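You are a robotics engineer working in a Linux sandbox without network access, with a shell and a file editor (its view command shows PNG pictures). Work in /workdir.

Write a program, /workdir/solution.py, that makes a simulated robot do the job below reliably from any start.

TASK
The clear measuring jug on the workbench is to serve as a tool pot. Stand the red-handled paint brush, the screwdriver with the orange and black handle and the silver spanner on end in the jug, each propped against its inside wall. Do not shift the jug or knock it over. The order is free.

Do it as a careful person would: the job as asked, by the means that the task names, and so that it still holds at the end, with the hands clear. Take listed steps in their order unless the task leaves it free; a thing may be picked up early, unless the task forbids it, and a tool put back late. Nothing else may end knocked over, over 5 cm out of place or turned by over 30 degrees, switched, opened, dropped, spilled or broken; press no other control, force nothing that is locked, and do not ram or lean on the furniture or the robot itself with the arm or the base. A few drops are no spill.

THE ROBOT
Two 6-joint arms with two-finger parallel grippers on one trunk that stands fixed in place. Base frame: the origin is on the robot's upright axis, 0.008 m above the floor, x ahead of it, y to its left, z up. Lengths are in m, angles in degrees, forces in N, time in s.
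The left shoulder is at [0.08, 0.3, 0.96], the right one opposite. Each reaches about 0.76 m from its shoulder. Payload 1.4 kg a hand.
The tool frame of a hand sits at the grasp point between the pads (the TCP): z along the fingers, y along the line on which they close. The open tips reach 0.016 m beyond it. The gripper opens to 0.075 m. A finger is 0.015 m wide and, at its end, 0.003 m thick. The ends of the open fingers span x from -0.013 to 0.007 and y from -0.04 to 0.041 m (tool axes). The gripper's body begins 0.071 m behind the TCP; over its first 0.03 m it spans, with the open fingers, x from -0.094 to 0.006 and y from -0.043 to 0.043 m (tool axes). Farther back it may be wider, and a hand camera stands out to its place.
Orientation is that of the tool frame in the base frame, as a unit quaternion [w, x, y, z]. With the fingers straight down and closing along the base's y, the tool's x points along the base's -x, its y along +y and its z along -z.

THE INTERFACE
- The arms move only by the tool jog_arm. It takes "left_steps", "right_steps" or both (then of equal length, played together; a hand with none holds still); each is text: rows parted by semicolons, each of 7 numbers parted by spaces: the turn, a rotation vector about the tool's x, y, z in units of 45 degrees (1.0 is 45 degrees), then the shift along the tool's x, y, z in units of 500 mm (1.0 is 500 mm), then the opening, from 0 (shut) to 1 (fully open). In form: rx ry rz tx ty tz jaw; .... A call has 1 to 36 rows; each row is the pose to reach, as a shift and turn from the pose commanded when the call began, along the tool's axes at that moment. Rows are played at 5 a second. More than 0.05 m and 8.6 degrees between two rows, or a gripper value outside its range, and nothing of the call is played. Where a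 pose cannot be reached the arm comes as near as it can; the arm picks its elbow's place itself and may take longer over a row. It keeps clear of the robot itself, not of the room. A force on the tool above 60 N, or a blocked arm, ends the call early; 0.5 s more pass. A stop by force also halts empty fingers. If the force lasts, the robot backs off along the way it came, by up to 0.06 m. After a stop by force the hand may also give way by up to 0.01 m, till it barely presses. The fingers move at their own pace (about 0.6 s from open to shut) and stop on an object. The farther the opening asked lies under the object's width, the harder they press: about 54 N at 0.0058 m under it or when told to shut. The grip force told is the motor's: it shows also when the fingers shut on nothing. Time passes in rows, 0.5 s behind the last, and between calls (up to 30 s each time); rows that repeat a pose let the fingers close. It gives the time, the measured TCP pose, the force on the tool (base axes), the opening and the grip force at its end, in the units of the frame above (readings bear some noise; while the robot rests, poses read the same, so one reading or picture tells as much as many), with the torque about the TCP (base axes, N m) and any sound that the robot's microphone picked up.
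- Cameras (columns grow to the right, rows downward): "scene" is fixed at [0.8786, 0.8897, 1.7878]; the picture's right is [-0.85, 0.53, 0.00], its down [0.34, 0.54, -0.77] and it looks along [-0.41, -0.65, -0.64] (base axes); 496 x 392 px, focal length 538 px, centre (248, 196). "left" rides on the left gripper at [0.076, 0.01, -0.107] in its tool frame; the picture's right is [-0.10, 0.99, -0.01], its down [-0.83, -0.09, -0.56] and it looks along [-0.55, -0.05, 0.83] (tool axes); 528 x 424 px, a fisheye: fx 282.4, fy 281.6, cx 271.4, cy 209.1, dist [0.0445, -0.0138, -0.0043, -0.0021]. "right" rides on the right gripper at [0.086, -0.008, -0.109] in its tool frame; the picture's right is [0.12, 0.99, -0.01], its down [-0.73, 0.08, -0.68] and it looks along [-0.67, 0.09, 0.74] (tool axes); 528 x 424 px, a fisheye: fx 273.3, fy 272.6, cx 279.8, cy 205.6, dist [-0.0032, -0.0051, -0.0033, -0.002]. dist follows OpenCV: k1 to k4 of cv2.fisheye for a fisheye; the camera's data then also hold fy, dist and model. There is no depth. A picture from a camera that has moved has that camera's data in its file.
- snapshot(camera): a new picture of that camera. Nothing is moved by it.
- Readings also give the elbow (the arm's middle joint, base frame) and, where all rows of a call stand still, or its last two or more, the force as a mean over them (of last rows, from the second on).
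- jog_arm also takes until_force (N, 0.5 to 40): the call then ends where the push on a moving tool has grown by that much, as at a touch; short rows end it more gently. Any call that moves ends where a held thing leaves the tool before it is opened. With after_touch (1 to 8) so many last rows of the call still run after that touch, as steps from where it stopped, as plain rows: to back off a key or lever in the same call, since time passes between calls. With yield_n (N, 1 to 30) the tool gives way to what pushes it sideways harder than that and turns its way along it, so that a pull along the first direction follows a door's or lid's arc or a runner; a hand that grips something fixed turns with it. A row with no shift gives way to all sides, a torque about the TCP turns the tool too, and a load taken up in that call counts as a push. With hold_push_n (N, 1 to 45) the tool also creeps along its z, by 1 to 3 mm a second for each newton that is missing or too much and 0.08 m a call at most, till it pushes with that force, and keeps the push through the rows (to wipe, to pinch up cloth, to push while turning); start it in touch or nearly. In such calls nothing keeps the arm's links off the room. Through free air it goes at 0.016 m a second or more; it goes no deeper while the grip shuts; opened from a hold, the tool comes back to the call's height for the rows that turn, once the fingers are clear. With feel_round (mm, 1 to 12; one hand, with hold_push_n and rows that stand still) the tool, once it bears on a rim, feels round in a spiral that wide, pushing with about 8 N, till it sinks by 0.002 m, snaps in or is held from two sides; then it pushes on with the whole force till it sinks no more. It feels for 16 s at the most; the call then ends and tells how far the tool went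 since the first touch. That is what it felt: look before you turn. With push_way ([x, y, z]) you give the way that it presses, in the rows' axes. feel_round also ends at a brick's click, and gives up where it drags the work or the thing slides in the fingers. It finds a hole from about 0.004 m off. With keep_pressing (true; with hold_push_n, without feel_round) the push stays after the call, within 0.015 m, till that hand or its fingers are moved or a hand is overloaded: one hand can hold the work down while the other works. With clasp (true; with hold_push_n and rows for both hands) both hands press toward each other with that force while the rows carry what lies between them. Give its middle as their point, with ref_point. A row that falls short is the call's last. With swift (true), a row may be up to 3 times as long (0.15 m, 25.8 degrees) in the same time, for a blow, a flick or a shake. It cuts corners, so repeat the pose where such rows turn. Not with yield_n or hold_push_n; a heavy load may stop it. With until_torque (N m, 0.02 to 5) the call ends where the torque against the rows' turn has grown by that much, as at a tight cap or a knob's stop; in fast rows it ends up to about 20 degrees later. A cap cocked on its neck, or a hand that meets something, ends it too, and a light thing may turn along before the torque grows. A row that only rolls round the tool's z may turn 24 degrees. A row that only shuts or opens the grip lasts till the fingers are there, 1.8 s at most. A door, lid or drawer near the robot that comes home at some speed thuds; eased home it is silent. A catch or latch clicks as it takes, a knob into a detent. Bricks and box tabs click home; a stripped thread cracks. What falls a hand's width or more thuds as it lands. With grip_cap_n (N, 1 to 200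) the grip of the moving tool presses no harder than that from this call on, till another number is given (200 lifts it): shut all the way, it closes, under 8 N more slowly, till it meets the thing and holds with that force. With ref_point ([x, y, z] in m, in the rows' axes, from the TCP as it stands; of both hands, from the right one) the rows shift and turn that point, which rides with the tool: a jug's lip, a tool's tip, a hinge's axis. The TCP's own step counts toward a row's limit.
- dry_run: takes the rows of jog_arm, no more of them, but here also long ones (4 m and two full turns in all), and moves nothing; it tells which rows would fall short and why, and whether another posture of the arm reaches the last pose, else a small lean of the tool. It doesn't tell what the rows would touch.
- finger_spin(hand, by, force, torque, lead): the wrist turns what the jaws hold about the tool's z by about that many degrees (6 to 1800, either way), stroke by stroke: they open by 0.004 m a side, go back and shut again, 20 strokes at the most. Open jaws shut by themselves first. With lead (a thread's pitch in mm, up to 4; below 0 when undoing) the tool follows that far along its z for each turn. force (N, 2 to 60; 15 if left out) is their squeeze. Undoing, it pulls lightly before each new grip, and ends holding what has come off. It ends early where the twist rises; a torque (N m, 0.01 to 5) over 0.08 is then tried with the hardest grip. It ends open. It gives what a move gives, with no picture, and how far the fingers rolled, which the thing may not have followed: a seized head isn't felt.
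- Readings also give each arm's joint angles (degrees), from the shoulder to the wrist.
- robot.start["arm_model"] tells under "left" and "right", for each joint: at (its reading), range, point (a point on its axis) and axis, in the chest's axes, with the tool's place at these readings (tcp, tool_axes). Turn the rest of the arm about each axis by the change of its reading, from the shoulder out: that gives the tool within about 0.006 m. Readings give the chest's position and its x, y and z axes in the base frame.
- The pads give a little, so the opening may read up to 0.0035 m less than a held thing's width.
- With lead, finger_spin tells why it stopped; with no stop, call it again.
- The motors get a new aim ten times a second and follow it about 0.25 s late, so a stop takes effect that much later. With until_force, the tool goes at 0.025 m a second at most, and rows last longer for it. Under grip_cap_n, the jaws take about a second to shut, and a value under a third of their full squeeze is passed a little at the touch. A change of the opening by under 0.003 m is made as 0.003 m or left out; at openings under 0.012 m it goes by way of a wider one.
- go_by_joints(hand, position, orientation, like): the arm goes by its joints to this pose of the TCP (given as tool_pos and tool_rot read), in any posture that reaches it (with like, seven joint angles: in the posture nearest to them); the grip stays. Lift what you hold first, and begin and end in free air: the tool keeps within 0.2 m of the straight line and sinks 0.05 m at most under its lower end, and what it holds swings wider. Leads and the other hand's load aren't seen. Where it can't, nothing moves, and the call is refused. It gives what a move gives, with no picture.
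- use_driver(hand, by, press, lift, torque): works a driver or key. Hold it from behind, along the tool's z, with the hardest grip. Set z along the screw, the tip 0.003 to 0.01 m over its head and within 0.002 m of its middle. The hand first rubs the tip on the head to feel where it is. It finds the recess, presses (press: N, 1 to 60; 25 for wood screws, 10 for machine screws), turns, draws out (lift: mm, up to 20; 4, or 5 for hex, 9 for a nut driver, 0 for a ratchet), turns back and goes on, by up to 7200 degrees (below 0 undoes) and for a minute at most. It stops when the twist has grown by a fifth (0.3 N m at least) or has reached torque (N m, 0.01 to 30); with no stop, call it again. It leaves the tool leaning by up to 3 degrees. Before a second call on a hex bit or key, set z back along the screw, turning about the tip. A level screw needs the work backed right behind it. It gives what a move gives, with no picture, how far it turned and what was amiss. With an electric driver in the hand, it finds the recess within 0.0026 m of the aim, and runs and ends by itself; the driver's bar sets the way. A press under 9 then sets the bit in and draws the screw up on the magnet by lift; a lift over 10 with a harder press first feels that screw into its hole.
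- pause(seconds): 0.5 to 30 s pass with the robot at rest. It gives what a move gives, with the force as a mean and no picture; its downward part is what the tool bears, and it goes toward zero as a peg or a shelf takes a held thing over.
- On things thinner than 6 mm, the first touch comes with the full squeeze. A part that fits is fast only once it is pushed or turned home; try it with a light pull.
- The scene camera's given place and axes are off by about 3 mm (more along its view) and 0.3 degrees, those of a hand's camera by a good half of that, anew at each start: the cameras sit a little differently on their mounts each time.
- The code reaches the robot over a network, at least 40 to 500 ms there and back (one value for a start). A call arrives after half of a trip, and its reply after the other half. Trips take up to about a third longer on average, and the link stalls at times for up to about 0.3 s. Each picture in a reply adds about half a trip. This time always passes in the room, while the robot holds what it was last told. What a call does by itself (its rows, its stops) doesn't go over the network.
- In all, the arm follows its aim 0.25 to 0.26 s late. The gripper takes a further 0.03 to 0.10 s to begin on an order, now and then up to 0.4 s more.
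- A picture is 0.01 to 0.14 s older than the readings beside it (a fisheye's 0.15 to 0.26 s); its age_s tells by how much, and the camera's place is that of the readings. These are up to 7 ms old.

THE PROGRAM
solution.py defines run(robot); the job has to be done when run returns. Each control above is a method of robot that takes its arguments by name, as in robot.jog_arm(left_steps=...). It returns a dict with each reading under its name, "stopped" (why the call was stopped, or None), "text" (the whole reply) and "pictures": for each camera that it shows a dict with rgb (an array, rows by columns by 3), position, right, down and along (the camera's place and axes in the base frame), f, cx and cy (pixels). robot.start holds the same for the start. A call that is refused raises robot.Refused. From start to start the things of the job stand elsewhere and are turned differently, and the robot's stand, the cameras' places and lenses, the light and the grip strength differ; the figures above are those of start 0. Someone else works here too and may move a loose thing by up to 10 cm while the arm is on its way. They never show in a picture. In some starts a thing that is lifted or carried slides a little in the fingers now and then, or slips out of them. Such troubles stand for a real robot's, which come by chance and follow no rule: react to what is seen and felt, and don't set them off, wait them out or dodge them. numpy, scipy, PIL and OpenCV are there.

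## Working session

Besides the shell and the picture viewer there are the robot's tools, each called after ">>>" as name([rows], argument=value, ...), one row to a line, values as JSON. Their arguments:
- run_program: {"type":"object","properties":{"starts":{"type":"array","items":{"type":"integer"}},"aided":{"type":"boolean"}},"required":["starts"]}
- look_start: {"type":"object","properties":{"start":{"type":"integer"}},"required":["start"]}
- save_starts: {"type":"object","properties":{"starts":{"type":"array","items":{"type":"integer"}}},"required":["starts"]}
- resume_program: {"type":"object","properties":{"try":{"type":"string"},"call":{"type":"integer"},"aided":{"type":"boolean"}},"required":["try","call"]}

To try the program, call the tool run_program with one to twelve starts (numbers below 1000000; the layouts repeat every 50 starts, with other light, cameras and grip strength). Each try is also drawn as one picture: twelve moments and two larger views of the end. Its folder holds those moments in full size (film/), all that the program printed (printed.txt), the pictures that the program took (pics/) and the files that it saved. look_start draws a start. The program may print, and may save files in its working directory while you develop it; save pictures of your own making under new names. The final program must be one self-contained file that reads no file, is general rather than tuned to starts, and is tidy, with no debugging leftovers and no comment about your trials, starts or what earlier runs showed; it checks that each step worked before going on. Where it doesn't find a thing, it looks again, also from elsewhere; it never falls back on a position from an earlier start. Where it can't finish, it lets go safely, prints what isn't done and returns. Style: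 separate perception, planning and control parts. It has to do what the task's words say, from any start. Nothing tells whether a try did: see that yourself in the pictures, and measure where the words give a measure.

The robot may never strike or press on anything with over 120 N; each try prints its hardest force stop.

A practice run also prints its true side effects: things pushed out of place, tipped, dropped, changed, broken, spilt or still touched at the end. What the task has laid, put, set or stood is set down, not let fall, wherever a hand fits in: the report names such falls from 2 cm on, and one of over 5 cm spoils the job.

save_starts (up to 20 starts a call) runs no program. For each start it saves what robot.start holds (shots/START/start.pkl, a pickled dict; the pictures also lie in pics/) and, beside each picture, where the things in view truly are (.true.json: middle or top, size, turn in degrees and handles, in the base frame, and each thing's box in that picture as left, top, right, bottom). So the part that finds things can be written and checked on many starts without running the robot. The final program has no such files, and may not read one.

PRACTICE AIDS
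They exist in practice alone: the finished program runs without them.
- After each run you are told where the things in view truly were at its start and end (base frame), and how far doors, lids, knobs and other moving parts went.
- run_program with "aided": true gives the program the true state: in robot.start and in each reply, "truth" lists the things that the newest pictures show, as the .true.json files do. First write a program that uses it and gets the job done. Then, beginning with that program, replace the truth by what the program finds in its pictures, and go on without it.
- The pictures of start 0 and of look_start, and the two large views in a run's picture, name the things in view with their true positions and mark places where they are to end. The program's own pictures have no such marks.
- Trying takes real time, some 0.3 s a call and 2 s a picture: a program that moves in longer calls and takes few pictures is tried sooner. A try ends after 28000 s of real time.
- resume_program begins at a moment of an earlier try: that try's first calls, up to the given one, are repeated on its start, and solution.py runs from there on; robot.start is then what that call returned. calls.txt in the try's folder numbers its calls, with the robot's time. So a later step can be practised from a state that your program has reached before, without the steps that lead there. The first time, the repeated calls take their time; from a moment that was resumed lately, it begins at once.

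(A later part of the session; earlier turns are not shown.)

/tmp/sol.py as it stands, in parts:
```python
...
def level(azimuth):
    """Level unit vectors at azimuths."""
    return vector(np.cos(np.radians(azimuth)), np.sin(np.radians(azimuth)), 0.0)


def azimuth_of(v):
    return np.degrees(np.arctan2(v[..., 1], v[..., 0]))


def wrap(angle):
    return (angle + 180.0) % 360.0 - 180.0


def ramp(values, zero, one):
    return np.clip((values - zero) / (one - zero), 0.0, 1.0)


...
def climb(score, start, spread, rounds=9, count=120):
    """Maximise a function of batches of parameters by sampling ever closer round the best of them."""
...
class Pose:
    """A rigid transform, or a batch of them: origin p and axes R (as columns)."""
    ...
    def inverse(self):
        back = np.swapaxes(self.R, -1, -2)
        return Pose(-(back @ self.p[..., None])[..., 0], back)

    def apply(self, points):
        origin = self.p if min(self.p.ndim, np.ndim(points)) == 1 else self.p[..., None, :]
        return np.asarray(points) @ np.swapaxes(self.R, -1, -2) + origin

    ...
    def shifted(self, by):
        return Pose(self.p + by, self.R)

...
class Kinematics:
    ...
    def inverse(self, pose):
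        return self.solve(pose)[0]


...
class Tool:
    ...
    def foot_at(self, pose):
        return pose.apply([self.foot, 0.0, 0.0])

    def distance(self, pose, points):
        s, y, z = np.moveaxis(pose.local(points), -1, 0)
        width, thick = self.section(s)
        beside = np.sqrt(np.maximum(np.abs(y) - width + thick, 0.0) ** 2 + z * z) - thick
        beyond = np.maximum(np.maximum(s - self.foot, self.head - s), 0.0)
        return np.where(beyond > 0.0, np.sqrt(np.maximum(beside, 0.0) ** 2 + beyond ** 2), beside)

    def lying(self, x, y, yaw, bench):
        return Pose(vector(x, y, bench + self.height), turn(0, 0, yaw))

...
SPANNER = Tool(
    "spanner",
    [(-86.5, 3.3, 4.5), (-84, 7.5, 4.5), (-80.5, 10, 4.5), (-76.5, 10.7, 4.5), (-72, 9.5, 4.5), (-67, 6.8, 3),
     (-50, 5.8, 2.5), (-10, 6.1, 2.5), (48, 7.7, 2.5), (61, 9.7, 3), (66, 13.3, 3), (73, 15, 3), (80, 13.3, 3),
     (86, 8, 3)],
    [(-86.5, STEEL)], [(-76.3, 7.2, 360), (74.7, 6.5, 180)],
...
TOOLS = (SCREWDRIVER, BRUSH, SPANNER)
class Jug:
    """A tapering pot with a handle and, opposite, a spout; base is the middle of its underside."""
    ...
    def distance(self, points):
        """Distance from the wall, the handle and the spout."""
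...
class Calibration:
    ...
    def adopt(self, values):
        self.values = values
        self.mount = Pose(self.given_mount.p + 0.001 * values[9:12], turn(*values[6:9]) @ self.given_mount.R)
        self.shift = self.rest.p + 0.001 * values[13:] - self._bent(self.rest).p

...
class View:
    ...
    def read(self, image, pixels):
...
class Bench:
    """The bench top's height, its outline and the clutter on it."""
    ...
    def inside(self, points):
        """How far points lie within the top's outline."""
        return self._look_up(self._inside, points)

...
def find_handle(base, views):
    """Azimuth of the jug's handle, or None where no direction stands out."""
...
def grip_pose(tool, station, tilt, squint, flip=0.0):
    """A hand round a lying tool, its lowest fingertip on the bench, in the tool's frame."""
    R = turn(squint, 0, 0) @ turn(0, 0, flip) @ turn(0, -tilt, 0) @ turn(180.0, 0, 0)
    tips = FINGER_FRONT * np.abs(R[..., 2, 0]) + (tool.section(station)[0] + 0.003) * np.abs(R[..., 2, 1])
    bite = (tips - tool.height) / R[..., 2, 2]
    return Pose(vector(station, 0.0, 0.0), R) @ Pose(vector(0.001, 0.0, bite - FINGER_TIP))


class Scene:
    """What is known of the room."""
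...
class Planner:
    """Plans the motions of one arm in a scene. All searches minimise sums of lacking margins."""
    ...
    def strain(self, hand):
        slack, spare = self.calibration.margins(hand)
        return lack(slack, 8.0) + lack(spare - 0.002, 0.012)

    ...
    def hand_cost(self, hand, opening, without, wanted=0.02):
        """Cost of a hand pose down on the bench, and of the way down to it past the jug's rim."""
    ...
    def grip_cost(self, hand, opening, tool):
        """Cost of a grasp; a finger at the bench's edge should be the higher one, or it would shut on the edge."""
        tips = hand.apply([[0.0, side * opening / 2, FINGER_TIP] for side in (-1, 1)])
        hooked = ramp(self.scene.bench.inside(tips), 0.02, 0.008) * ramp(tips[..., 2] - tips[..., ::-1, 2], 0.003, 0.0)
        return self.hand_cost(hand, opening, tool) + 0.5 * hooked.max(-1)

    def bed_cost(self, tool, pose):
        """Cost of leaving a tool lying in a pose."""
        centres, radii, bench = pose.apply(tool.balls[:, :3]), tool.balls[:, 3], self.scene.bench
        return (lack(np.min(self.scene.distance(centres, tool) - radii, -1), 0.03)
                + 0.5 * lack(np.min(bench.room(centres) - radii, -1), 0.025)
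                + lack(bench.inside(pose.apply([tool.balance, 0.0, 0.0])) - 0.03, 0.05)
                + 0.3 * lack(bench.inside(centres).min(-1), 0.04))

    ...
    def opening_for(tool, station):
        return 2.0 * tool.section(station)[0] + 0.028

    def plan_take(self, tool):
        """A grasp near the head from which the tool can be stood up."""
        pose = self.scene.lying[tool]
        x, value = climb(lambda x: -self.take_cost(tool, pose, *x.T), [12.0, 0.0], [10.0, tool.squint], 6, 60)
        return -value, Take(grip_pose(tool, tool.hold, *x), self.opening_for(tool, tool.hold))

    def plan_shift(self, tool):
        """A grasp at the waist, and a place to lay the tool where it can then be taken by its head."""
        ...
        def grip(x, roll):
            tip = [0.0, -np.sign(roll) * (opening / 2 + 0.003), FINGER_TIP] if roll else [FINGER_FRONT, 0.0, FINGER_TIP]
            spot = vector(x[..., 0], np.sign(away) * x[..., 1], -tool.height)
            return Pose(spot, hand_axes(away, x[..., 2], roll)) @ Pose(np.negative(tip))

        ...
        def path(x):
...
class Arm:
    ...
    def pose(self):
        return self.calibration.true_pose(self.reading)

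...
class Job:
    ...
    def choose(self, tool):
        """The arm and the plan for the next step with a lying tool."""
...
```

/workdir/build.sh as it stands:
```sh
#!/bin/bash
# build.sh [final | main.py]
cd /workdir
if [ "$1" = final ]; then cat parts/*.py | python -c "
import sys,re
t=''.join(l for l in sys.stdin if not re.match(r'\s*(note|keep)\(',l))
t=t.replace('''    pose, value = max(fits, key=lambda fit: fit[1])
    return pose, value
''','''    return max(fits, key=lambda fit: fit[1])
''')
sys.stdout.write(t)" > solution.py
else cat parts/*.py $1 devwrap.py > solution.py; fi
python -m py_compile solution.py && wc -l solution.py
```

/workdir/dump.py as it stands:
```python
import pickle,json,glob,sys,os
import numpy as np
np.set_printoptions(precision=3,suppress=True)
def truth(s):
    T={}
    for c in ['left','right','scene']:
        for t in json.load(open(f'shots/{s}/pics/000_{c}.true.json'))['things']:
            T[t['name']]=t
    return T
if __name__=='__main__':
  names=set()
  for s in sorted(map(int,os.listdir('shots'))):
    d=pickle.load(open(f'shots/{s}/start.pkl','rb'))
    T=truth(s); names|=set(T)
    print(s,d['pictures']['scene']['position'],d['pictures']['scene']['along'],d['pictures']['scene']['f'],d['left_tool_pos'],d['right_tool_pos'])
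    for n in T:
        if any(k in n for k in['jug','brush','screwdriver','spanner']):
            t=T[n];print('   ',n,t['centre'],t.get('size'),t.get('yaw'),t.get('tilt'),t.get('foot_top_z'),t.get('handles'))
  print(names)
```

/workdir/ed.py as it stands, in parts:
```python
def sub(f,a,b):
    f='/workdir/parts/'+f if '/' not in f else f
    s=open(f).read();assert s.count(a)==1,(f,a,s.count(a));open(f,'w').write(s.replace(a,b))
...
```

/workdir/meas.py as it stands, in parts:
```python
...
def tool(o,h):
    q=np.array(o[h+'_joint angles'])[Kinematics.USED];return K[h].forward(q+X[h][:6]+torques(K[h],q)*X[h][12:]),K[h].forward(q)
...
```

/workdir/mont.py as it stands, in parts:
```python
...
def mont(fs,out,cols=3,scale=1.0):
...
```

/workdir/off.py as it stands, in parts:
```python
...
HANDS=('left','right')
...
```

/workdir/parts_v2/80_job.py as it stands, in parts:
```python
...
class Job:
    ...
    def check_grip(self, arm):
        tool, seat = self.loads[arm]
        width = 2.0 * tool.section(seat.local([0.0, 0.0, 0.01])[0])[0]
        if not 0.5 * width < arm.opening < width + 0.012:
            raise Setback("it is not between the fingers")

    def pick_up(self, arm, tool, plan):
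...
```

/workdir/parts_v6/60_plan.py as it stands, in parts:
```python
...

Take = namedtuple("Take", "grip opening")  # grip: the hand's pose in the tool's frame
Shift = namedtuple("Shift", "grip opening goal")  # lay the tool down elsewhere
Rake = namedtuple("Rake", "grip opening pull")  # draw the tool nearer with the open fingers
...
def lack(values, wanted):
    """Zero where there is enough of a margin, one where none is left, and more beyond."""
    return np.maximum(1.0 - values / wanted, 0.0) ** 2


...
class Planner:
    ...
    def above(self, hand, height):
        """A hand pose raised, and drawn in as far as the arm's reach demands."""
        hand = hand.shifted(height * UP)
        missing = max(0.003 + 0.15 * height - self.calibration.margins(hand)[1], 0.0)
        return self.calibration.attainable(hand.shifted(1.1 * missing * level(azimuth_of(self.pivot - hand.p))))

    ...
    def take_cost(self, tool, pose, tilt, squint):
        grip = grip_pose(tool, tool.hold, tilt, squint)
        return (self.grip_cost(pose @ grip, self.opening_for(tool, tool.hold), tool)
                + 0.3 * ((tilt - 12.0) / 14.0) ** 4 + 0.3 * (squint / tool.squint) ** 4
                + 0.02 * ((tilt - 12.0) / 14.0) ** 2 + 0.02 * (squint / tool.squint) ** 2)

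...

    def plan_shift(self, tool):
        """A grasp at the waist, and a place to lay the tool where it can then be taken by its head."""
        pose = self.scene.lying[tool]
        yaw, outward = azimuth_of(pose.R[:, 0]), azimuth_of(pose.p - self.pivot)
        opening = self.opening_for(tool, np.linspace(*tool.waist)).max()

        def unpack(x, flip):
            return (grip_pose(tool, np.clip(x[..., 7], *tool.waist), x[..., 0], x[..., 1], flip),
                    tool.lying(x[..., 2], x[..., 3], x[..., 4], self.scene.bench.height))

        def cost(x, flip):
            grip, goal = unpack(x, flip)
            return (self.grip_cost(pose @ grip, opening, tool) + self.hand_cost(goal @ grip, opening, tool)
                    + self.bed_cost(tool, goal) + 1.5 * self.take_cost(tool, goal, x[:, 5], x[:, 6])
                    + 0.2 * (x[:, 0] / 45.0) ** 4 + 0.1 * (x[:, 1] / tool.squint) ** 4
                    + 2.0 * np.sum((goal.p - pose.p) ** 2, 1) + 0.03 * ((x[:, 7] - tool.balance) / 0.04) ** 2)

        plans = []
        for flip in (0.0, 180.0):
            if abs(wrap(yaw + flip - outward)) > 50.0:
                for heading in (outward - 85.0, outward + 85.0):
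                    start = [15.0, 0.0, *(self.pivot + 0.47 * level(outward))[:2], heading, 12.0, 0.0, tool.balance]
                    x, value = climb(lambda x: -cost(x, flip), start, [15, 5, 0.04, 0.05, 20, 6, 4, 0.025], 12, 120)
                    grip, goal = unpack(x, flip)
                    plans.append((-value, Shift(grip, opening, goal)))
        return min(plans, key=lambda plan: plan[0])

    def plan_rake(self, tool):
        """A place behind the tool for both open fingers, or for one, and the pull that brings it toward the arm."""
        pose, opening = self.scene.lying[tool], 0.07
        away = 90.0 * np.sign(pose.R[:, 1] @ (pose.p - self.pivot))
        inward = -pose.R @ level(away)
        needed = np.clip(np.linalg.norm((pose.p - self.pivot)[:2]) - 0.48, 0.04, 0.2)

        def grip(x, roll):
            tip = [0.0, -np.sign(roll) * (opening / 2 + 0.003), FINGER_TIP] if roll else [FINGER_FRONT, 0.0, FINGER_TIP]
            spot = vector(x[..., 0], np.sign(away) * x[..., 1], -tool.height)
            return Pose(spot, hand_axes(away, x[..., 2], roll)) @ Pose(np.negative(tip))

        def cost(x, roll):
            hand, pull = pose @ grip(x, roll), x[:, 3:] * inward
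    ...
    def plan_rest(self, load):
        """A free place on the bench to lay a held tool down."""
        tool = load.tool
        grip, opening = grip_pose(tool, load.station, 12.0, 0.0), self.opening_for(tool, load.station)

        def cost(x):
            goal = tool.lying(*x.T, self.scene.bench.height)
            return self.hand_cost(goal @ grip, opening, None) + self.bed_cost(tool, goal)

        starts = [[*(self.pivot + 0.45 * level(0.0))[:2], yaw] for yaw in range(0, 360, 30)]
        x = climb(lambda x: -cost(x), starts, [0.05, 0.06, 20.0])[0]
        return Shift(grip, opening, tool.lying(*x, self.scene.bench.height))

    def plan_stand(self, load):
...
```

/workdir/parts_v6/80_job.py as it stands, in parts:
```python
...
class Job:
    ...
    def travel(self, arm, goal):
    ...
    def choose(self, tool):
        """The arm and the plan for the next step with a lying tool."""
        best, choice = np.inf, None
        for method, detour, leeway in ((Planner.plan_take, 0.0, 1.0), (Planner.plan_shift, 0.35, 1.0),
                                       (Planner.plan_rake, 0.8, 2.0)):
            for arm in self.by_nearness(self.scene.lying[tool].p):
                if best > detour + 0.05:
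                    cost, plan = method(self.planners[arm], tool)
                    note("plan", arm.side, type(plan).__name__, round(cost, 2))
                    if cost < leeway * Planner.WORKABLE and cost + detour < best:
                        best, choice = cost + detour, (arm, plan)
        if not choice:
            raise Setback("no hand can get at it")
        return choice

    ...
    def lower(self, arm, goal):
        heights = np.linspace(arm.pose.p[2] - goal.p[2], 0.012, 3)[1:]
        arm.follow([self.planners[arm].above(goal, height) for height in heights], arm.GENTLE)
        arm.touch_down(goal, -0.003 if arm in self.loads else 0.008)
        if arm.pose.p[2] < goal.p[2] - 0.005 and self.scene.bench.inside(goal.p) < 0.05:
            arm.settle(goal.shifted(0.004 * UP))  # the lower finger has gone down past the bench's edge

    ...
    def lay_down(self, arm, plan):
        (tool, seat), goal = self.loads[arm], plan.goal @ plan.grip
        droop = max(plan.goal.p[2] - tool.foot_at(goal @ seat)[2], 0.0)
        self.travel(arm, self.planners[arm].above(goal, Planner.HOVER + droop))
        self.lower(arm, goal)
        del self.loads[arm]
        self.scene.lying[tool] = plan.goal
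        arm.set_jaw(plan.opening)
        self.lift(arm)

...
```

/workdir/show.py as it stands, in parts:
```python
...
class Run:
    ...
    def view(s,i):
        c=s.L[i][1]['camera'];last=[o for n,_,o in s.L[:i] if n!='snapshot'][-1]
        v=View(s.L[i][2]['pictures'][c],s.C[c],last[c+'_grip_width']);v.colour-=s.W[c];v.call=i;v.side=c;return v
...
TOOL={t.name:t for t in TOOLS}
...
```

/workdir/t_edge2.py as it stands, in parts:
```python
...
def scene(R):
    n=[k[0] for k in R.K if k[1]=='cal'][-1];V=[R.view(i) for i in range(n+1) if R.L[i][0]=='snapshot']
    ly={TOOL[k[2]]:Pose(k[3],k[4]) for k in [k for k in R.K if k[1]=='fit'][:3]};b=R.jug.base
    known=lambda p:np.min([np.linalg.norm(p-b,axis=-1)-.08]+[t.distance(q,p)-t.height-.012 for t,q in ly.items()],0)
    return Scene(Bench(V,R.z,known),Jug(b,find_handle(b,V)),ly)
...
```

```bash
cd /workdir && cat > t_far.py <<'EOF'
from show import *
import inspect
def scene_from(R):
    V=[R.view(i) for i,l in enumerate(R.L[:49]) if l[0]=='snapshot']
    ly={}
    for k in R.K:
        if k[1]=='fit' and k[0]<=48: ly[TOOL[k[2]]]=Pose(k[3],k[4])
    base=R.jug.base
    known=lambda points:np.min([np.linalg.norm(points - base, axis=-1) - 0.08]+ [tool.distance(pose, points) - tool.height - 0.012 for tool, pose in ly.items()], 0)
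    return Scene(Bench(V,R.z,known),Jug(base,find_handle(base,V)),ly)
if __name__=='__main__':
    R=Run('runs/026_start43');sc=scene_from(R);tool=SPANNER
    self=Planner(R.C['left'],sc);pose=sc.lying[tool];opening=self.opening_for(tool, np.linspace(*tool.waist)).max()
    print('edge',[(x,round(float(sc.bench.inside(np.array([x,.3,0]))),3)) for x in (.45,.5,.55,.6)])
    for st in (0,.02,.045):
        print(st,[(t,round(float(self.grip_cost(pose@grip_pose(tool,st,t,0.),opening,tool)),2)) for t in range(-60,-25,5)])
    c,p=self.plan_shift(tool);print(c,p.goal.p,azimuth_of(p.goal.R[:,0]),p.grip.p,p.grip.R[:,2])
    print(self.grip_cost(pose@p.grip,opening,tool),self.hand_cost(p.goal@p.grip,opening,tool),self.bed_cost(tool,p.goal))
    sc.lying[tool]=p.goal;print(self.plan_take(tool)[0])
    B=sc.bench;im=np.dstack([(B._room<0)*200,(B._inside>0)*70,(B._inside>0)*70]).astype(np.uint8)
    def draw(pts,col):
        for p in pts: cv2.circle(im,tuple(((p[:2]-B.low)/.0025).round().astype(int)[::-1].tolist()),1,col,-1)
    draw(sc.jug.base+.058*level(np.arange(0,360,10.)),(255,255,255));draw(pose.apply(tool.balls[:,:3]),(255,255,0));draw(p.goal.apply(tool.balls[:,:3]),(0,255,0))
    mont([im[::-1,::-1].copy()],'pics/c.png',1,1.)
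EOF
python t_far.py
```

```text
edge [(0.45, -0.077), (0.5, -0.028), (0.55, 0.024), (0.6, 0.073)]
0 [(-60, 4.43), (-55, 2.34), (-50, 0.79), (-45, 0.26), (-40, 4.1), (-35, 14.02), (-30, 30.1)]
0.02 [(-60, 4.76), (-55, 2.83), (-50, 1.16), (-45, 0.18), (-40, 0.45), (-35, 5.27), (-30, 16.24)]
0.045 [(-60, 4.94), (-55, 3.0), (-50, 1.56), (-45, 0.5), (-40, 0.16), (-35, 0.37), (-30, 4.97)]
3.356431580248792 [0.554 0.362 0.859] 100.64858832051058 [0.014 0.001 0.011] [-0.721 -0.039 -0.692]
0.47180474714749954 0.15393783260137875 1.9567968749999998
0.22180086850293712
```

```bash
cd /workdir && cat > t_edges.py <<'EOF'
from t_plan import *
from dump import truth
out=[]
for n in range(40):
    T=truth(n);d=[T[k] for k in T if 'workbench drawer' in k]
    if not d: continue
    d=d[0];a=wrap(4*d['yaw'])/4 if d.get('yaw') is not None else None
    ax=level(a);off=np.dot(d['centre'],ax)
    out.append((round(off,3),n,round(a),[(round(float(np.dot(T[k]['centre'],ax)-off),2)) for k in ('paint brush','cross screwdriver','spanner','measuring jug') if k in T],d.get('size')))
for o in sorted(out): print(o)
EOF
python t_edges.py; cat > t_e2.py <<'EOF'
from t_far import *
seen=set()
for r in sorted(glob.glob('runs/0[12]*_start*'))[::-1]:
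    n=int(r.split('start')[1])%50
    if n in seen or n not in (3,21,39,27,26,43,36,1) or not os.path.exists(r+'/kept.pkl'): continue
    try: R=Run(r);sc=scene_from(R)
    except Exception as e: continue
    seen.add(n);print(r,[round(.6-float(sc.bench.inside(np.array([.6,y,0]))),3) for y in (.3,-.3)],sc.jug.base)
EOF
python t_e2.py
```

```text
runs/026_start43 [0.527, 0.49] [0.574 0.098 0.855]
runs/023_start151 [0.387, 0.438] [0.501 0.107 0.863]
runs/022_start89 [0.422, 0.496] [0.562 0.054 0.851]
runs/022_start203 [0.491, 0.463] [0.629 0.049 0.849]
runs/022_start171 [0.422, 0.477] [0.545 0.133 0.853]
runs/021_start77 [0.484, 0.421] [ 0.639 -0.002  0.852]
runs/017_start36 [0.402, 0.375] [ 0.546 -0.107  0.854]
runs/015_start26 [0.36, 0.54] [0.499 0.149 0.849]AttributeError: 'NoneType' object has no attribute 'radians'

The above exception was the direct cause of the following exception:

Traceback (most recent call last):
  File "/workdir/t_edges.py", line 8, in <module>
    ax=level(a);off=np.dot(d['centre'],ax)
  File "/tmp/sol.py", line 44, in level
    return vector(np.cos(np.radians(azimuth)), np.sin(np.radians(azimuth)), 0.0)
                         ~~~~~~~~~~^^^^^^^^^
TypeError: loop of ufunc does not support argument 0 of type NoneType which has no callable radians method
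```

```bash
cd /workdir && cat > t_cov.py <<'EOF'
# coverage of choose() over bench distances and tool poses
from show import *
from multiprocessing import Pool
import collections
R=Run('runs/026_start43');C=R.C;del R
class FB:
    def __init__(s,z,x0): s.height=z;s.x0=x0
    def inside(s,p): return p[...,0]-s.x0
    def room(s,p): return np.ones(p.shape[:-1])
A=collections.namedtuple('A','side')
def one(a):
    edge,ti,n=a;tool=TOOLS[ti];rng=np.random.default_rng(n+1000*ti+int(edge*1e5));z=rng.uniform(.848,.868)
    for c in C.values(): c.adopt(np.eye(16)[3]*rng.normal()*2)
    sg=1 if tool is SPANNER else -1
    while True:
        jug=Jug([edge+rng.uniform(.06,.16),rng.uniform(-.1,.13),z],rng.uniform(0,360))
        p=tool.lying(edge+rng.uniform(.04,.21),sg*rng.uniform(.13,.35),rng.uniform(0,360),z);P=p.apply(tool.balls[:,:3])
        if P[:,0].min()>edge and (jug.distance(P)-tool.balls[:,3]).min()>.04 and np.hypot(*(P-jug.base)[:,:2].T).min()>.05: break
    job=Job.__new__(Job);job.arms=[A(h) for h in HANDS];job.scene=sc=Scene(FB(z,edge),jug,{tool:p});job.planners={a:Planner(C[a.side],sc) for a in job.arms}
    out=[]
    for k in range(6):
        log=[];sol.note=lambda *a:log.append(a) if a[0]=='plan' else None
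        try: arm,pl=job.choose(tool)
        except Setback: out.append('FAIL %s'%[float(l[3]) for l in log if l[3]<9]);break
        c=min(l[3] for l in log if l[1]==arm.side and l[2]==type(pl).__name__)
        out.append('%s %.2f'%(type(pl).__name__,c))
        if isinstance(pl,Take): break
        sc.lying[tool]=pl.goal if isinstance(pl,Shift) else sc.lying[tool].shifted(pl.pull*(1-.014/np.linalg.norm(pl.pull)))
        out[-1]+='>(%.3f,%d)'%(sc.lying[tool].p[0],azimuth_of(sc.lying[tool].R[:,0]))
    else: out.append('FAIL loop')
    return a,'%.3f %s %s yaw %d %s'%(edge,tool.name[:2],p.p[:2],azimuth_of(p.R[:,0]),' '.join(out)),'FAIL' in out[-1],len(out)
if __name__=='__main__':
    T=collections.defaultdict(list)
    for a,txt,bad,n in Pool(2).map(one,[(e,t,n) for e in eval(sys.argv[1]) for t in range(3) for n in range(int(sys.argv[2]))],3):
        T[a[:2]].append((bad,n))
        if len(sys.argv)>3 and (bad or sys.argv[3]=='all'): print(txt)
    for k,v in T.items(): print(k,'fails %d/%d steps %.1f'%(sum(b for b,n in v),len(v),np.mean([n for b,n in v])))
EOF
time OMP_NUM_THREADS=1 python t_cov.py '(.33,.42,.49,.527)' 16 bad
```

```text
0.490 sc [ 0.666 -0.168] yaw -130 FAIL [1.28]
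0.490 pa [ 0.693 -0.143] yaw -155 FAIL [1.22]
0.527 sc [ 0.709 -0.21 ] yaw 134 FAIL [2.25, 6.87]
0.527 pa [ 0.678 -0.257] yaw 149 FAIL [1.2, 3.91]
0.527 pa [ 0.699 -0.298] yaw -130 FAIL [1.78, 2.5]
0.527 pa [ 0.652 -0.218] yaw 167 FAIL [1.69, 8.98]
0.527 pa [ 0.656 -0.26 ] yaw 174 FAIL [1.36]
0.527 pa [ 0.727 -0.286] yaw 152 FAIL [4.16]
0.527 sp [0.717 0.297] yaw 147 FAIL [2.21]
0.527 sp [0.718 0.221] yaw -167 FAIL [3.54]
0.527 sp [0.714 0.141] yaw 110 FAIL [8.24, 6.61]
(0.33, 0) fails 0/16 steps 1.4
(0.33, 1) fails 0/16 steps 1.6
(0.33, 2) fails 0/16 steps 1.4
(0.42, 0) fails 0/16 steps 1.5
(0.42, 1) fails 0/16 steps 1.6
(0.42, 2) fails 0/16 steps 1.9
(0.49, 0) fails 1/16 steps 1.7
(0.49, 1) fails 1/16 steps 1.6
(0.49, 2) fails 0/16 steps 2.2
(0.527, 0) fails 1/16 steps 1.6
(0.527, 1) fails 5/16 steps 1.8
(0.527, 2) fails 3/16 steps 1.9
real	0m32.783s
user	1m1.720s
sys	0m0.989s
```

```bash
cd /workdir && python - <<'EOF'
from ed import sub
f='parts/60_plan.py'
sub(f,'''Shift = namedtuple("Shift", "grip opening goal")  # lay the tool down elsewhere''','''Shift = namedtuple("Shift", "grip opening goal release")  # lay the tool down elsewhere; release: the hand's pose there''')
sub(f,'''        """A grasp at the waist, and a place to lay the tool where it can then be taken by its head."""
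''','''        """A grasp at the waist, and a place to lay the tool where it can then be taken by its head.

        To reach farther, the hand may set the tool down rolled a little onto its edge.
        """
''')
sub(f,'''            return (grip_pose(tool, np.clip(x[..., 7], *tool.waist), x[..., 0], x[..., 1], flip),
                    tool.lying(x[..., 2], x[..., 3], x[..., 4], self.scene.bench.height))

        def cost(x, flip):
            grip, goal = unpack(x, flip)
            return (self.grip_cost(pose @ grip, opening, tool) + self.hand_cost(goal @ grip, opening, tool)
''','''            grip, rolled = (grip_pose(tool, np.clip(x[..., 7], *tool.waist), x[..., 0], squint, flip)
                            for squint in (x[..., 1], x[..., 1] + x[..., 8]))
            goal = tool.lying(x[..., 2], x[..., 3], x[..., 4], self.scene.bench.height)
            return Shift(grip, opening, goal, goal @ rolled)

        def cost(x, flip):
            grip, _, goal, release = unpack(x, flip)
            return (self.grip_cost(pose @ grip, opening, tool) + self.hand_cost(release, opening, tool)
''')
sub(f,'''                    + 0.2 * (x[:, 0] / 45.0) ** 4 + 0.1 * (x[:, 1] / tool.squint) ** 4
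''','''                    + 0.2 * (x[:, 0] / 45.0) ** 4 + 0.1 * (x[:, 1] / tool.squint) ** 4 + 0.15 * (x[:, 8] / 25.0) ** 2
''')
sub(f,'''                    start = [15.0, 0.0, *(self.pivot + 0.47 * level(outward))[:2], heading, 12.0, 0.0, tool.balance]
                    x, value = climb(lambda x: -cost(x, flip), start, [15, 5, 0.04, 0.05, 20, 6, 4, 0.025], 12, 120)
                    grip, goal = unpack(x, flip)
                    plans.append((-value, Shift(grip, opening, goal)))
''','''                    starts = [[tilt, 0.0, *place, heading, 12.0, 0.0, tool.balance, 0.0] for tilt in (-30.0, 0.0, 30.0)]
                    x, value = climb(lambda x: -cost(x, flip), starts, spread, 20, 120)
                    plans.append((-value, unpack(x, flip)))
''')
sub(f,'''        plans = []
        for flip in (0.0, 180.0):
''','''        plans, place = [], (self.pivot + 0.47 * level(outward))[:2]
        spread = [15.0, 5.0, 0.04, 0.05, 20.0, 6.0, 4.0, 0.025, 12.0]
        for flip in (0.0, 180.0):
''')
sub(f,'''        x = climb(lambda x: -cost(x), starts, [0.05, 0.06, 20.0])[0]
        return Shift(grip, opening, tool.lying(*x, self.scene.bench.height))
''','''        goal = tool.lying(*climb(lambda x: -cost(x), starts, [0.05, 0.06, 20.0])[0], self.scene.bench.height)
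        return Shift(grip, opening, goal, goal @ grip)
''')
sub('parts/80_job.py','''        (tool, seat), goal = self.loads[arm], plan.goal @ plan.grip
        droop = max(plan.goal.p[2] - tool.foot_at(goal @ seat)[2], 0.0)
        self.travel(arm, self.planners[arm].above(goal, Planner.HOVER + droop))
        self.lower(arm, goal)
''','''        tool, seat = self.loads[arm]
        droop = max(plan.goal.p[2] - tool.foot_at(plan.release @ seat)[2], 0.0)
        self.travel(arm, self.planners[arm].above(plan.release, Planner.HOVER + droop))
        self.lower(arm, plan.release)
''')
EOF
time OMP_NUM_THREADS=1 python t_cov.py '(.42,.49,.527,.55)' 30 bad
```

```text
0.490 pa [ 0.693 -0.143] yaw -155 FAIL [1.12]
0.527 pa [ 0.699 -0.298] yaw -130 FAIL [1.49, 2.5]
0.527 pa [ 0.727 -0.286] yaw 152 FAIL [2.96]
0.527 pa [ 0.728 -0.239] yaw 155 FAIL [3.28]
0.527 pa [ 0.736 -0.347] yaw -63 FAIL [6.11, 2.32, 2.67]
0.527 sp [0.717 0.297] yaw 147 FAIL [1.27]
0.527 sp [0.718 0.221] yaw -167 FAIL [2.02]
0.527 sp [0.714 0.141] yaw 110 FAIL [7.14, 6.61]
0.527 sp [0.722 0.228] yaw -72 FAIL [3.51]
0.527 sp [0.716 0.33 ] yaw -171 FAIL [1.09]
0.550 sc [ 0.695 -0.333] yaw 116 FAIL [1.09, 5.7]
0.550 sc [ 0.71  -0.162] yaw -176 FAIL [1.29]
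0.550 sc [ 0.747 -0.14 ] yaw 103 FAIL [4.1, 4.56]
0.550 pa [ 0.738 -0.167] yaw 89 FAIL [3.82]
0.550 pa [ 0.752 -0.177] yaw -47 FAIL [4.94, 4.97]
0.550 pa [ 0.719 -0.25 ] yaw -137 FAIL [3.91, 8.35]
0.550 pa [ 0.732 -0.337] yaw -99 FAIL [2.22]
0.550 pa [ 0.753 -0.234] yaw -111 FAIL [3.07]
0.550 pa [ 0.75  -0.224] yaw 82 FAIL [3.66]
0.550 sp [0.729 0.26 ] yaw -136 FAIL [5.15, 3.02]
0.550 sp [0.697 0.208] yaw -65 FAIL [3.15, 1.77, 2.23]
0.550 sp [0.703 0.335] yaw 145 FAIL [2.86, 5.39]
0.550 sp [0.73  0.299] yaw 127 FAIL [7.27, 4.12]
0.550 sp [0.674 0.338] yaw 153 FAIL [2.3, 3.8]
0.550 sp [0.69  0.205] yaw 125 FAIL [3.45, 2.71]
(0.42, 0) fails 0/30 steps 1.6
(0.42, 1) fails 0/30 steps 1.6
(0.42, 2) fails 0/30 steps 1.9
(0.49, 0) fails 0/30 steps 1.7
(0.49, 1) fails 1/30 steps 1.7
(0.49, 2) fails 0/30 steps 2.2
(0.527, 0) fails 0/30 steps 1.8
(0.527, 1) fails 4/30 steps 1.9
(0.527, 2) fails 5/30 steps 2.1
(0.55, 0) fails 3/30 steps 1.8
(0.55, 1) fails 6/30 steps 1.8
(0.55, 2) fails 6/30 steps 2.2
real	2m32.464s
user	4m33.984s
sys	0m21.565s
```

```bash
cd /workdir && python - <<'EOF'
import re
f='parts/60_plan.py'
s=open(f).read()
a=s.index('    def plan_shift(self, tool):');b=s.index('    def plan_rake(self, tool):')
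s=s[:a]+'''    def plan_shift(self, tool):
        """A shift to a place where the tool can then be taken by its head."""
        outward = azimuth_of(self.scene.lying[tool].p - self.pivot)
        return self._plan_shift(tool, (outward - 85.0, outward + 85.0),
                                lambda goal, tilt, squint: 1.5 * self.take_cost(tool, goal, tilt, squint))

    def plan_gather(self, tool):
        """A shift that only brings the tool nearer, to be turned in a further step."""
        pose = self.scene.lying[tool]

        def remoteness(goal, *_):
            before, after = (np.linalg.norm((each.p - self.pivot)[..., :2], axis=-1) for each in (pose, goal))
            return lack(before - after - 0.02, 0.03) + 0.3 * ramp(after, 0.48, 0.65)

        return self._plan_shift(tool, [azimuth_of(pose.R[:, 0])], remoteness)

    def _plan_shift(self, tool, headings, sequel):
        """A grasp at the waist and a place to lay the tool; sequel rates that place with a next grasp's angles.

        To reach farther, the hand may set the tool down rolled a little onto its edge.
        """
        pose = self.scene.lying[tool]
        yaw, outward = azimuth_of(pose.R[:, 0]), azimuth_of(pose.p - self.pivot)
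        opening = self.opening_for(tool, np.linspace(*tool.waist)).max()

        def unpack(x, flip):
            grip, rolled = (grip_pose(tool, np.clip(x[..., 7], *tool.waist), x[..., 0], squint, flip)
                            for squint in (x[..., 1], x[..., 1] + x[..., 8]))
            goal = tool.lying(x[..., 2], x[..., 3], x[..., 4], self.scene.bench.height)
            return Shift(grip, opening, goal, goal @ rolled)

        def cost(x, flip):
            grip, _, goal, release = unpack(x, flip)
            if DEBUG and len(x) == 1: print(x[0].round(3), *np.ravel([self.grip_cost(pose @ grip, opening, tool), self.hand_cost(release, opening, tool), self.bed_cost(tool, goal), sequel(goal, x[:, 5], x[:, 6])]).round(2))
            return (self.grip_cost(pose @ grip, opening, tool) + self.hand_cost(release, opening, tool)
                    + self.bed_cost(tool, goal) + sequel(goal, x[:, 5], x[:, 6])
                    + 0.2 * (x[:, 0] / 45.0) ** 4 + 0.1 * (x[:, 1] / tool.squint) ** 4 + 0.15 * (x[:, 8] / 25.0) ** 2
                    + 2.0 * np.sum((goal.p - pose.p) ** 2, 1) + 0.03 * ((x[:, 7] - tool.balance) / 0.04) ** 2)

        plans, place = [], (self.pivot + 0.47 * level(outward))[:2]
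        spread = [15.0, 5.0, 0.04, 0.05, 20.0, 6.0, 4.0, 0.025, 12.0]
        for flip in (0.0, 180.0):
            if abs(wrap(yaw + flip - outward)) > 50.0:
                for heading in headings:
                    starts = [[tilt, 0.0, *place, heading, 12.0, 0.0, tool.balance, 0.0] for tilt in (-30.0, 0.0, 30.0)]
                    x, value = climb(lambda x: -cost(x, flip), starts, spread, 20, 120)
                    cost(x[None], flip) # DEBUG
                    plans.append((-value, unpack(x, flip)))
        return min(plans, key=lambda plan: plan[0])

'''+s[b:]
s=s.replace('Take = namedtuple','DEBUG = False\nTake = namedtuple')
open(f,'w').write(s)
from ed import sub
sub('parts/80_job.py','''                                       (Planner.plan_rake, 0.8, 2.0)):''','''                                       (Planner.plan_gather, 0.6, 2.0), (Planner.plan_rake, 0.8, 2.0)):''')
EOF
sed -i "s/c=min(l\[3\] for l in log if l\[1\]==arm.side and l\[2\]==type(pl).__name__)/c=[float(l[3]) for l in log if l[1]==arm.side and l[2]==type(pl).__name__]/; s/out.append('%s %.2f'%(type(pl).__name__,c))/out.append('%s %s'%(type(pl).__name__,c))/" t_cov.py
time OMP_NUM_THREADS=1 python t_cov.py '(.49,.527)' 30 all | grep -E 'FAIL|fails|[0-9], [0-9]'
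```

```text
0.490 sc [ 0.679 -0.255] yaw 101 Shift [0.36, 0.4]>(0.614,68) Take [0.0]
0.490 sc [ 0.688 -0.166] yaw -59 Shift [0.34, 0.42]>(0.615,-55) Take [0.0]
0.490 sc [ 0.666 -0.168] yaw -130 Shift [0.85, 0.79]>(0.561,-99) Take [0.01]
0.490 sc [ 0.691 -0.264] yaw -104 Shift [0.44, 0.46]>(0.583,-81) Take [0.0]
0.490 sc [ 0.663 -0.141] yaw -66 Shift [0.38, 0.43]>(0.605,-62) Take [0.0]
0.490 pa [ 0.686 -0.228] yaw -178 Shift [0.44, 0.53]>(0.568,-86) Take [0.02]
0.490 pa [ 0.693 -0.143] yaw -155 Shift [1.12, 1.11]>(0.591,-115) Shift [0.03]>(0.576,-73) Take [0.0]
0.490 pa [ 0.646 -0.138] yaw -144 Shift [0.39, 0.38]>(0.566,88) Take [0.02]
0.490 pa [ 0.674 -0.214] yaw -149 Shift [0.36, 0.33]>(0.565,-87) Take [0.02]
0.527 sc [ 0.709 -0.21 ] yaw 134 Shift [0.59, 0.54]>(0.588,95) Take [0.04]
0.527 sc [ 0.696 -0.21 ] yaw 128 Shift [0.48, 0.53]>(0.609,84) Take [0.03]
0.527 sc [ 0.723 -0.2  ] yaw -67 Shift [0.92, 1.04]>(0.628,-63) Take [0.0]
0.527 sc [ 0.686 -0.27 ] yaw 143 Shift [0.39, 0.27]>(0.594,85) Take [0.02]
0.527 pa [ 0.678 -0.257] yaw 149 Shift [0.67, 0.4]>(0.607,99) Shift [0.14]>(0.602,71) Take [0.0]
0.527 pa [ 0.699 -0.298] yaw -130 Shift [1.49, 1.11]>(0.607,-92) Shift [0.16]>(0.604,-69) Take [0.0]
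0.527 pa [ 0.731 -0.278] yaw -41 Shift [0.34, 0.71]>(0.635,-55) Take [0.0]
0.527 pa [ 0.719 -0.138] yaw -15 Shift [0.31, 0.42]>(0.631,59) Take [0.0]
0.527 pa [ 0.652 -0.218] yaw 167 Shift [0.58, 0.28]>(0.606,102) Shift [0.2]>(0.601,72) Take [0.0]
0.527 pa [ 0.656 -0.26 ] yaw 174 Shift [0.47, 0.25]>(0.592,76) Take [0.12]
0.527 pa [ 0.727 -0.286] yaw 152 FAIL [2.96, 2.6]
0.527 pa [ 0.7   -0.262] yaw 97 Rake [0.9]>(0.618,97) Shift [0.42, 0.89]>(0.608,67) Take [0.0]
0.527 pa [ 0.736 -0.235] yaw 48 Shift [0.43, 0.53]>(0.622,67) Take [0.0]
0.527 pa [ 0.728 -0.239] yaw 155 FAIL [3.28, 2.97]
0.527 pa [ 0.713 -0.303] yaw 46 Shift [0.33, 0.44]>(0.632,57) Take [0.0]
0.527 pa [ 0.635 -0.307] yaw 176 Shift [0.34, 0.34]>(0.592,76) Take [0.08]
0.527 pa [ 0.63  -0.146] yaw -59 Shift [0.73, 0.85]>(0.633,-51) Take [0.0]
0.527 pa [ 0.736 -0.347] yaw -63 FAIL [6.11, 2.32, 2.38, 2.67]
0.527 pa [ 0.667 -0.256] yaw -65 Shift [0.67, 0.77]>(0.617,61) Take [0.0]
0.527 sp [0.61  0.202] yaw -86 Shift [0.48, 0.98]>(0.618,-70) Take [0.0]
0.527 sp [0.717 0.297] yaw 147 Shift [1.27, 0.32]>(0.617,123) Shift [0.3]>(0.597,71) Take [0.01]
0.527 sp [0.725 0.348] yaw -36 Shift [0.37, 0.49]>(0.617,-63) Take [0.0]
0.527 sp [0.718 0.221] yaw -167 Shift [2.02, 0.72]>(0.611,-120) Shift [0.22]>(0.602,-66) Take [0.0]
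0.527 sp [0.714 0.141] yaw 110 FAIL [7.14, 4.99, 6.61]
0.527 sp [0.601 0.261] yaw 77 Shift [0.36, 1.29]>(0.603,-69) Take [0.0]
0.527 sp [0.722 0.228] yaw -72 FAIL [3.51]
0.527 sp [0.656 0.241] yaw 75 Rake [0.13]>(0.601,75) Shift [0.44, 1.32]>(0.604,-68) Take [0.0]
0.527 sp [0.629 0.273] yaw -129 Shift [0.44, 0.36]>(0.585,-80) Take [0.06]
0.527 sp [0.718 0.229] yaw 87 Rake [0.22]>(0.603,87) Shift [0.87, 1.62]>(0.606,64) Take [0.0]
0.527 sp [0.716 0.33 ] yaw -171 Shift [1.09, 0.25]>(0.606,-110) Shift [0.09]>(0.602,-67) Take [0.0]
0.527 sp [0.675 0.177] yaw -46 Shift [0.9, 1.01]>(0.615,-61) Take [0.0]
0.527 sp [0.71  0.187] yaw 118 Rake [1.18]>(0.642,118) Shift [0.76, 0.23]>(0.605,104) Shift [0.12]>(0.602,67) Take [0.0]
(0.49, 0) fails 0/30 steps 1.7
(0.49, 1) fails 0/30 steps 1.8
(0.49, 2) fails 0/30 steps 2.2
(0.527, 0) fails 0/30 steps 1.8
(0.527, 1) fails 3/30 steps 2.1
(0.527, 2) fails 2/30 steps 2.3
real	1m22.729s
user	2m35.924s
sys	0m2.560s
```

```bash
cd /workdir && cat > t_far2.py <<'EOF'
from t_far import *
R=Run('runs/026_start43');sc=scene_from(R);tool=SPANNER;pl=Planner(R.C['left'],sc);p0=sc.lying[tool]
sol.DEBUG=True;sol.note=print
for p in (p0,tool.lying(.712,.237,17,R.z),tool.lying(.722,.228,-72,R.z),tool.lying(.714,.2,110,R.z)):
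    sc.lying[tool]=p;print('==',p.p,azimuth_of(p.R[:,0]))
    for f in (pl.plan_shift,pl.plan_gather,pl.plan_rake):
        c,q=f(tool);print(f.__name__,round(c,2))
    print([round(float(pl.hand_cost((p@q.grip).shifted(s*q.pull),.07,tool)),2) for s in (0,.4,.7,1)],[round(float(pl.strain((p@q.grip).shifted(s*q.pull))),2) for s in (0,.4,.7,1)],pl.kinematics.inverse(p@q.grip))
EOF
python t_far2.py
```

```text
== [0.71  0.234 0.859] -164.0463301074404
[-43.174   6.488   0.571   0.351 -80.23    4.276   4.805  -0.002   5.388] 0.05 0.1 0.7 1.01
[-35.086   3.679   0.572   0.36   92.823   4.613  -5.135   0.045 -16.551] 0.02 0.09 0.73 0.35
plan_shift 1.45
[ -34.952    3.748    0.612    0.289 -127.483    2.914   -5.6      0.045    1.264] 0.02 0.0 0.0 0.13
plan_gather 0.3
rake 0.0 [ 0.023  0.038 71.053  0.101] -58.4 0.01
rake -90.0 [ 0.017  0.045 79.745  0.086] -112.69 0.0
rake 90.0 [ 0.005  0.043 80.47   0.046] -33.55 0.0
plan_rake 33.55
[7.94, 11.49, 15.35, 20.61] [6.12, 9.68, 13.53, 18.8] [  -4.712   71.945   48.267   10.506   14.702 -129.786]
== [0.712 0.237 0.859] 17.0
[-35.438  -3.685   0.628   0.273 -58.768  12.626   0.085  -0.044   2.044] 0.02 0.0 0.0 0.0
[-35.64   -3.984   0.625   0.375  64.389  11.899   0.447  -0.044  -5.579] 0.01 0.0 0.0 0.0
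plan_shift 0.17
[-36.593  -3.881   0.607   0.288  53.492   0.29    2.087  -0.039  -1.245] 0.01 0.0 0.0 0.12
plan_gather 0.3
rake 0.0 [-0.023  0.054 65.77   0.111] -54.56 0.038
rake -90.0 [-0.005  0.037 89.947  0.094] -62.08 0.0
rake 90.0 [ 0.003  0.043 76.466  0.026] -35.82 0.0
plan_rake 35.82
[12.63, 14.76, 16.63, 18.77] [11.34, 13.46, 15.33, 17.48] [  -4.49    77.551   32.547   27.903   18.353 -136.52 ]
== [0.722 0.228 0.859] -72.0
[ 28.099  17.517   0.631   0.266 -60.626   9.305   1.8    -0.047 -11.766] 8.41 0.14 0.0 0.01
[ 28.495  17.689   0.612   0.384  68.267   8.53   -1.779  -0.119 -16.622] 8.09 0.1 0.0 0.01
[-48.503  17.087   0.61    0.267 -63.005   9.366   0.549  -0.046   7.26 ] 5.82 0.2 0.0 0.0
[-48.076  17.157   0.612   0.369  63.597   8.23    0.017  -0.049  -6.326] 5.77 0.24 0.0 0.01
plan_shift 12.96
[ 28.479  17.504   0.599   0.261 -75.447   2.342   7.219  -0.048 -17.113] 8.41 0.09 0.0 0.11
[-48.439  17.131   0.601   0.284 -76.002  11.177  -2.504  -0.046   4.158] 5.77 0.2 0.0 0.11
plan_gather 13.08
rake 0.0 [-0.008  0.019 52.37   0.171] -8.46 0.006
rake -90.0 [ 0.004  0.047 54.975  0.154] -3.32 0.03
rake 90.0 [-0.001  0.019 59.573  0.203] -14.28 0.002
plan_rake 3.32
[0.04, 4.34, 1.8, 4.35] [0.0, 0.0, 0.0, 0.02] [  5.839  68.627  39.886  18.946 109.322 104.222]
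== [0.714 0.2   0.859] 109.99999999999999
[ -49.203  -14.234    0.518    0.196 -111.864    8.977    3.835    0.051   32.624] 2.61 1.2 3.35 0.85
[-47.585 -14.657   0.56    0.351  99.986   0.358  -5.416   0.045  -7.106] 2.49 0.29 1.46 0.62
[  28.913  -15.299    0.517    0.202 -109.548    2.809    0.14     0.052   39.459] 3.88 1.04 3.33 0.87
[ 29.31  -15.278   0.581   0.365  85.733   7.08   -3.641   0.063 -14.703] 3.85 0.92 0.36 0.08
plan_shift 8.81
[-49.748 -14.415   0.603   0.27  103.937  15.905  -7.534   0.045 -11.311] 2.36 0.28 0.0 0.11
[ 32.109 -14.955   0.602   0.263 108.325   0.03    4.729   0.053  14.862] 3.87 0.3 0.0 0.11
plan_gather 6.48
rake 0.0 [ 0.022  0.028 52.229  0.161] -9.26 0.012
rake -90.0 [ 0.008  0.055 55.345  0.143] -4.93 0.038
rake 90.0 [ 0.007  0.028 62.632  0.169] -17.37 0.006
plan_rake 4.93
[0.11, 4.16, 2.53, 4.53] [0.0, 0.0, 0.04, 0.36] [  7.652  67.165  42.844  17.96  112.437 106.582]
```

```bash
cd /workdir && sed -i '/DEBUG/d' parts/60_plan.py && python - <<'EOF'
from ed import sub
sub('parts/80_job.py','(Planner.plan_gather, 0.6, 2.0)','(Planner.plan_gather, 0.6, 1.5)')
EOF
grep -n 'plan.grip\|Shift(' parts/*.py; sed -n '/def plan_shift/,/def plan_rake/p' parts/60_plan.py; ./build.sh final && awk 'length>120{print FILENAME": "FNR": "length}' solution.py; ./build.sh
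```

```text
parts/60_plan.py:155:            return Shift(grip, opening, goal, goal @ rolled)
parts/60_plan.py:218:        return Shift(grip, opening, goal, goal @ grip)
parts/80_job.py:211:        self.travel(arm, planner.above(lying[tool] @ plan.grip, Planner.HOVER))
parts/80_job.py:214:        arm.follow([planner.above(lying[tool] @ plan.grip, 2.0 * tool.height + 0.012)], arm.GENTLE)
parts/80_job.py:217:        self.lower(arm, lying[tool] @ plan.grip)
parts/80_job.py:239:        along = self.scene.lying[tool].local(arm.pose.p)[0] - plan.grip.p[0]
parts/80_job.py:240:        load = Load(tool, plan.grip.shifted([along, 0.0, 0.0]).inverse())
    def plan_shift(self, tool):
        """A shift to a place where the tool can then be taken by its head."""
        outward = azimuth_of(self.scene.lying[tool].p - self.pivot)
        return self._plan_shift(tool, (outward - 85.0, outward + 85.0),
                                lambda goal, tilt, squint: 1.5 * self.take_cost(tool, goal, tilt, squint))

    def plan_gather(self, tool):
        """A shift that only brings the tool nearer, to be turned in a further step."""
        pose = self.scene.lying[tool]

        def remoteness(goal, *_):
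            before, after = (np.linalg.norm((each.p - self.pivot)[..., :2], axis=-1) for each in (pose, goal))
            return lack(before - after - 0.02, 0.03) + 0.3 * ramp(after, 0.48, 0.65)

        return self._plan_shift(tool, [azimuth_of(pose.R[:, 0])], remoteness)

    def _plan_shift(self, tool, headings, sequel):
        """A grasp at the waist and a place to lay the tool; sequel rates that place with a next grasp's angles.

        To reach farther, the hand may set the tool down rolled a little onto its edge.
        """
        pose = self.scene.lying[tool]
        yaw, outward = azimuth_of(pose.R[:, 0]), azimuth_of(pose.p - self.pivot)
        opening = self.opening_for(tool, np.linspace(*tool.waist)).max()

        def unpack(x, flip):
            grip, rolled = (grip_pose(tool, np.clip(x[..., 7], *tool.waist), x[..., 0], squint, flip)
                            for squint in (x[..., 1], x[..., 1] + x[..., 8]))
            goal = tool.lying(x[..., 2], x[..., 3], x[..., 4], self.scene.bench.height)
            return Shift(grip, opening, goal, goal @ rolled)

        def cost(x, flip):
            grip, _, goal, release = unpack(x, flip)
            return (self.grip_cost(pose @ grip, opening, tool) + self.hand_cost(release, opening, tool)
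                    + self.bed_cost(tool, goal) + sequel(goal, x[:, 5], x[:, 6])
                    + 0.2 * (x[:, 0] / 45.0) ** 4 + 0.1 * (x[:, 1] / tool.squint) ** 4 + 0.15 * (x[:, 8] / 25.0) ** 2
                    + 2.0 * np.sum((goal.p - pose.p) ** 2, 1) + 0.03 * ((x[:, 7] - tool.balance) / 0.04) ** 2)

        plans, place = [], (self.pivot + 0.47 * level(outward))[:2]
        spread = [15.0, 5.0, 0.04, 0.05, 20.0, 6.0, 4.0, 0.025, 12.0]
        for flip in (0.0, 180.0):
            if abs(wrap(yaw + flip - outward)) > 50.0:
                for heading in headings:
                    starts = [[tilt, 0.0, *place, heading, 12.0, 0.0, tool.balance, 0.0] for tilt in (-30.0, 0.0, 30.0)]
                    x, value = climb(lambda x: -cost(x, flip), starts, spread, 20, 120)
                    plans.append((-value, unpack(x, flip)))
        return min(plans, key=lambda plan: plan[0])

    def plan_rake(self, tool):
1697 solution.py
1757 solution.py
```

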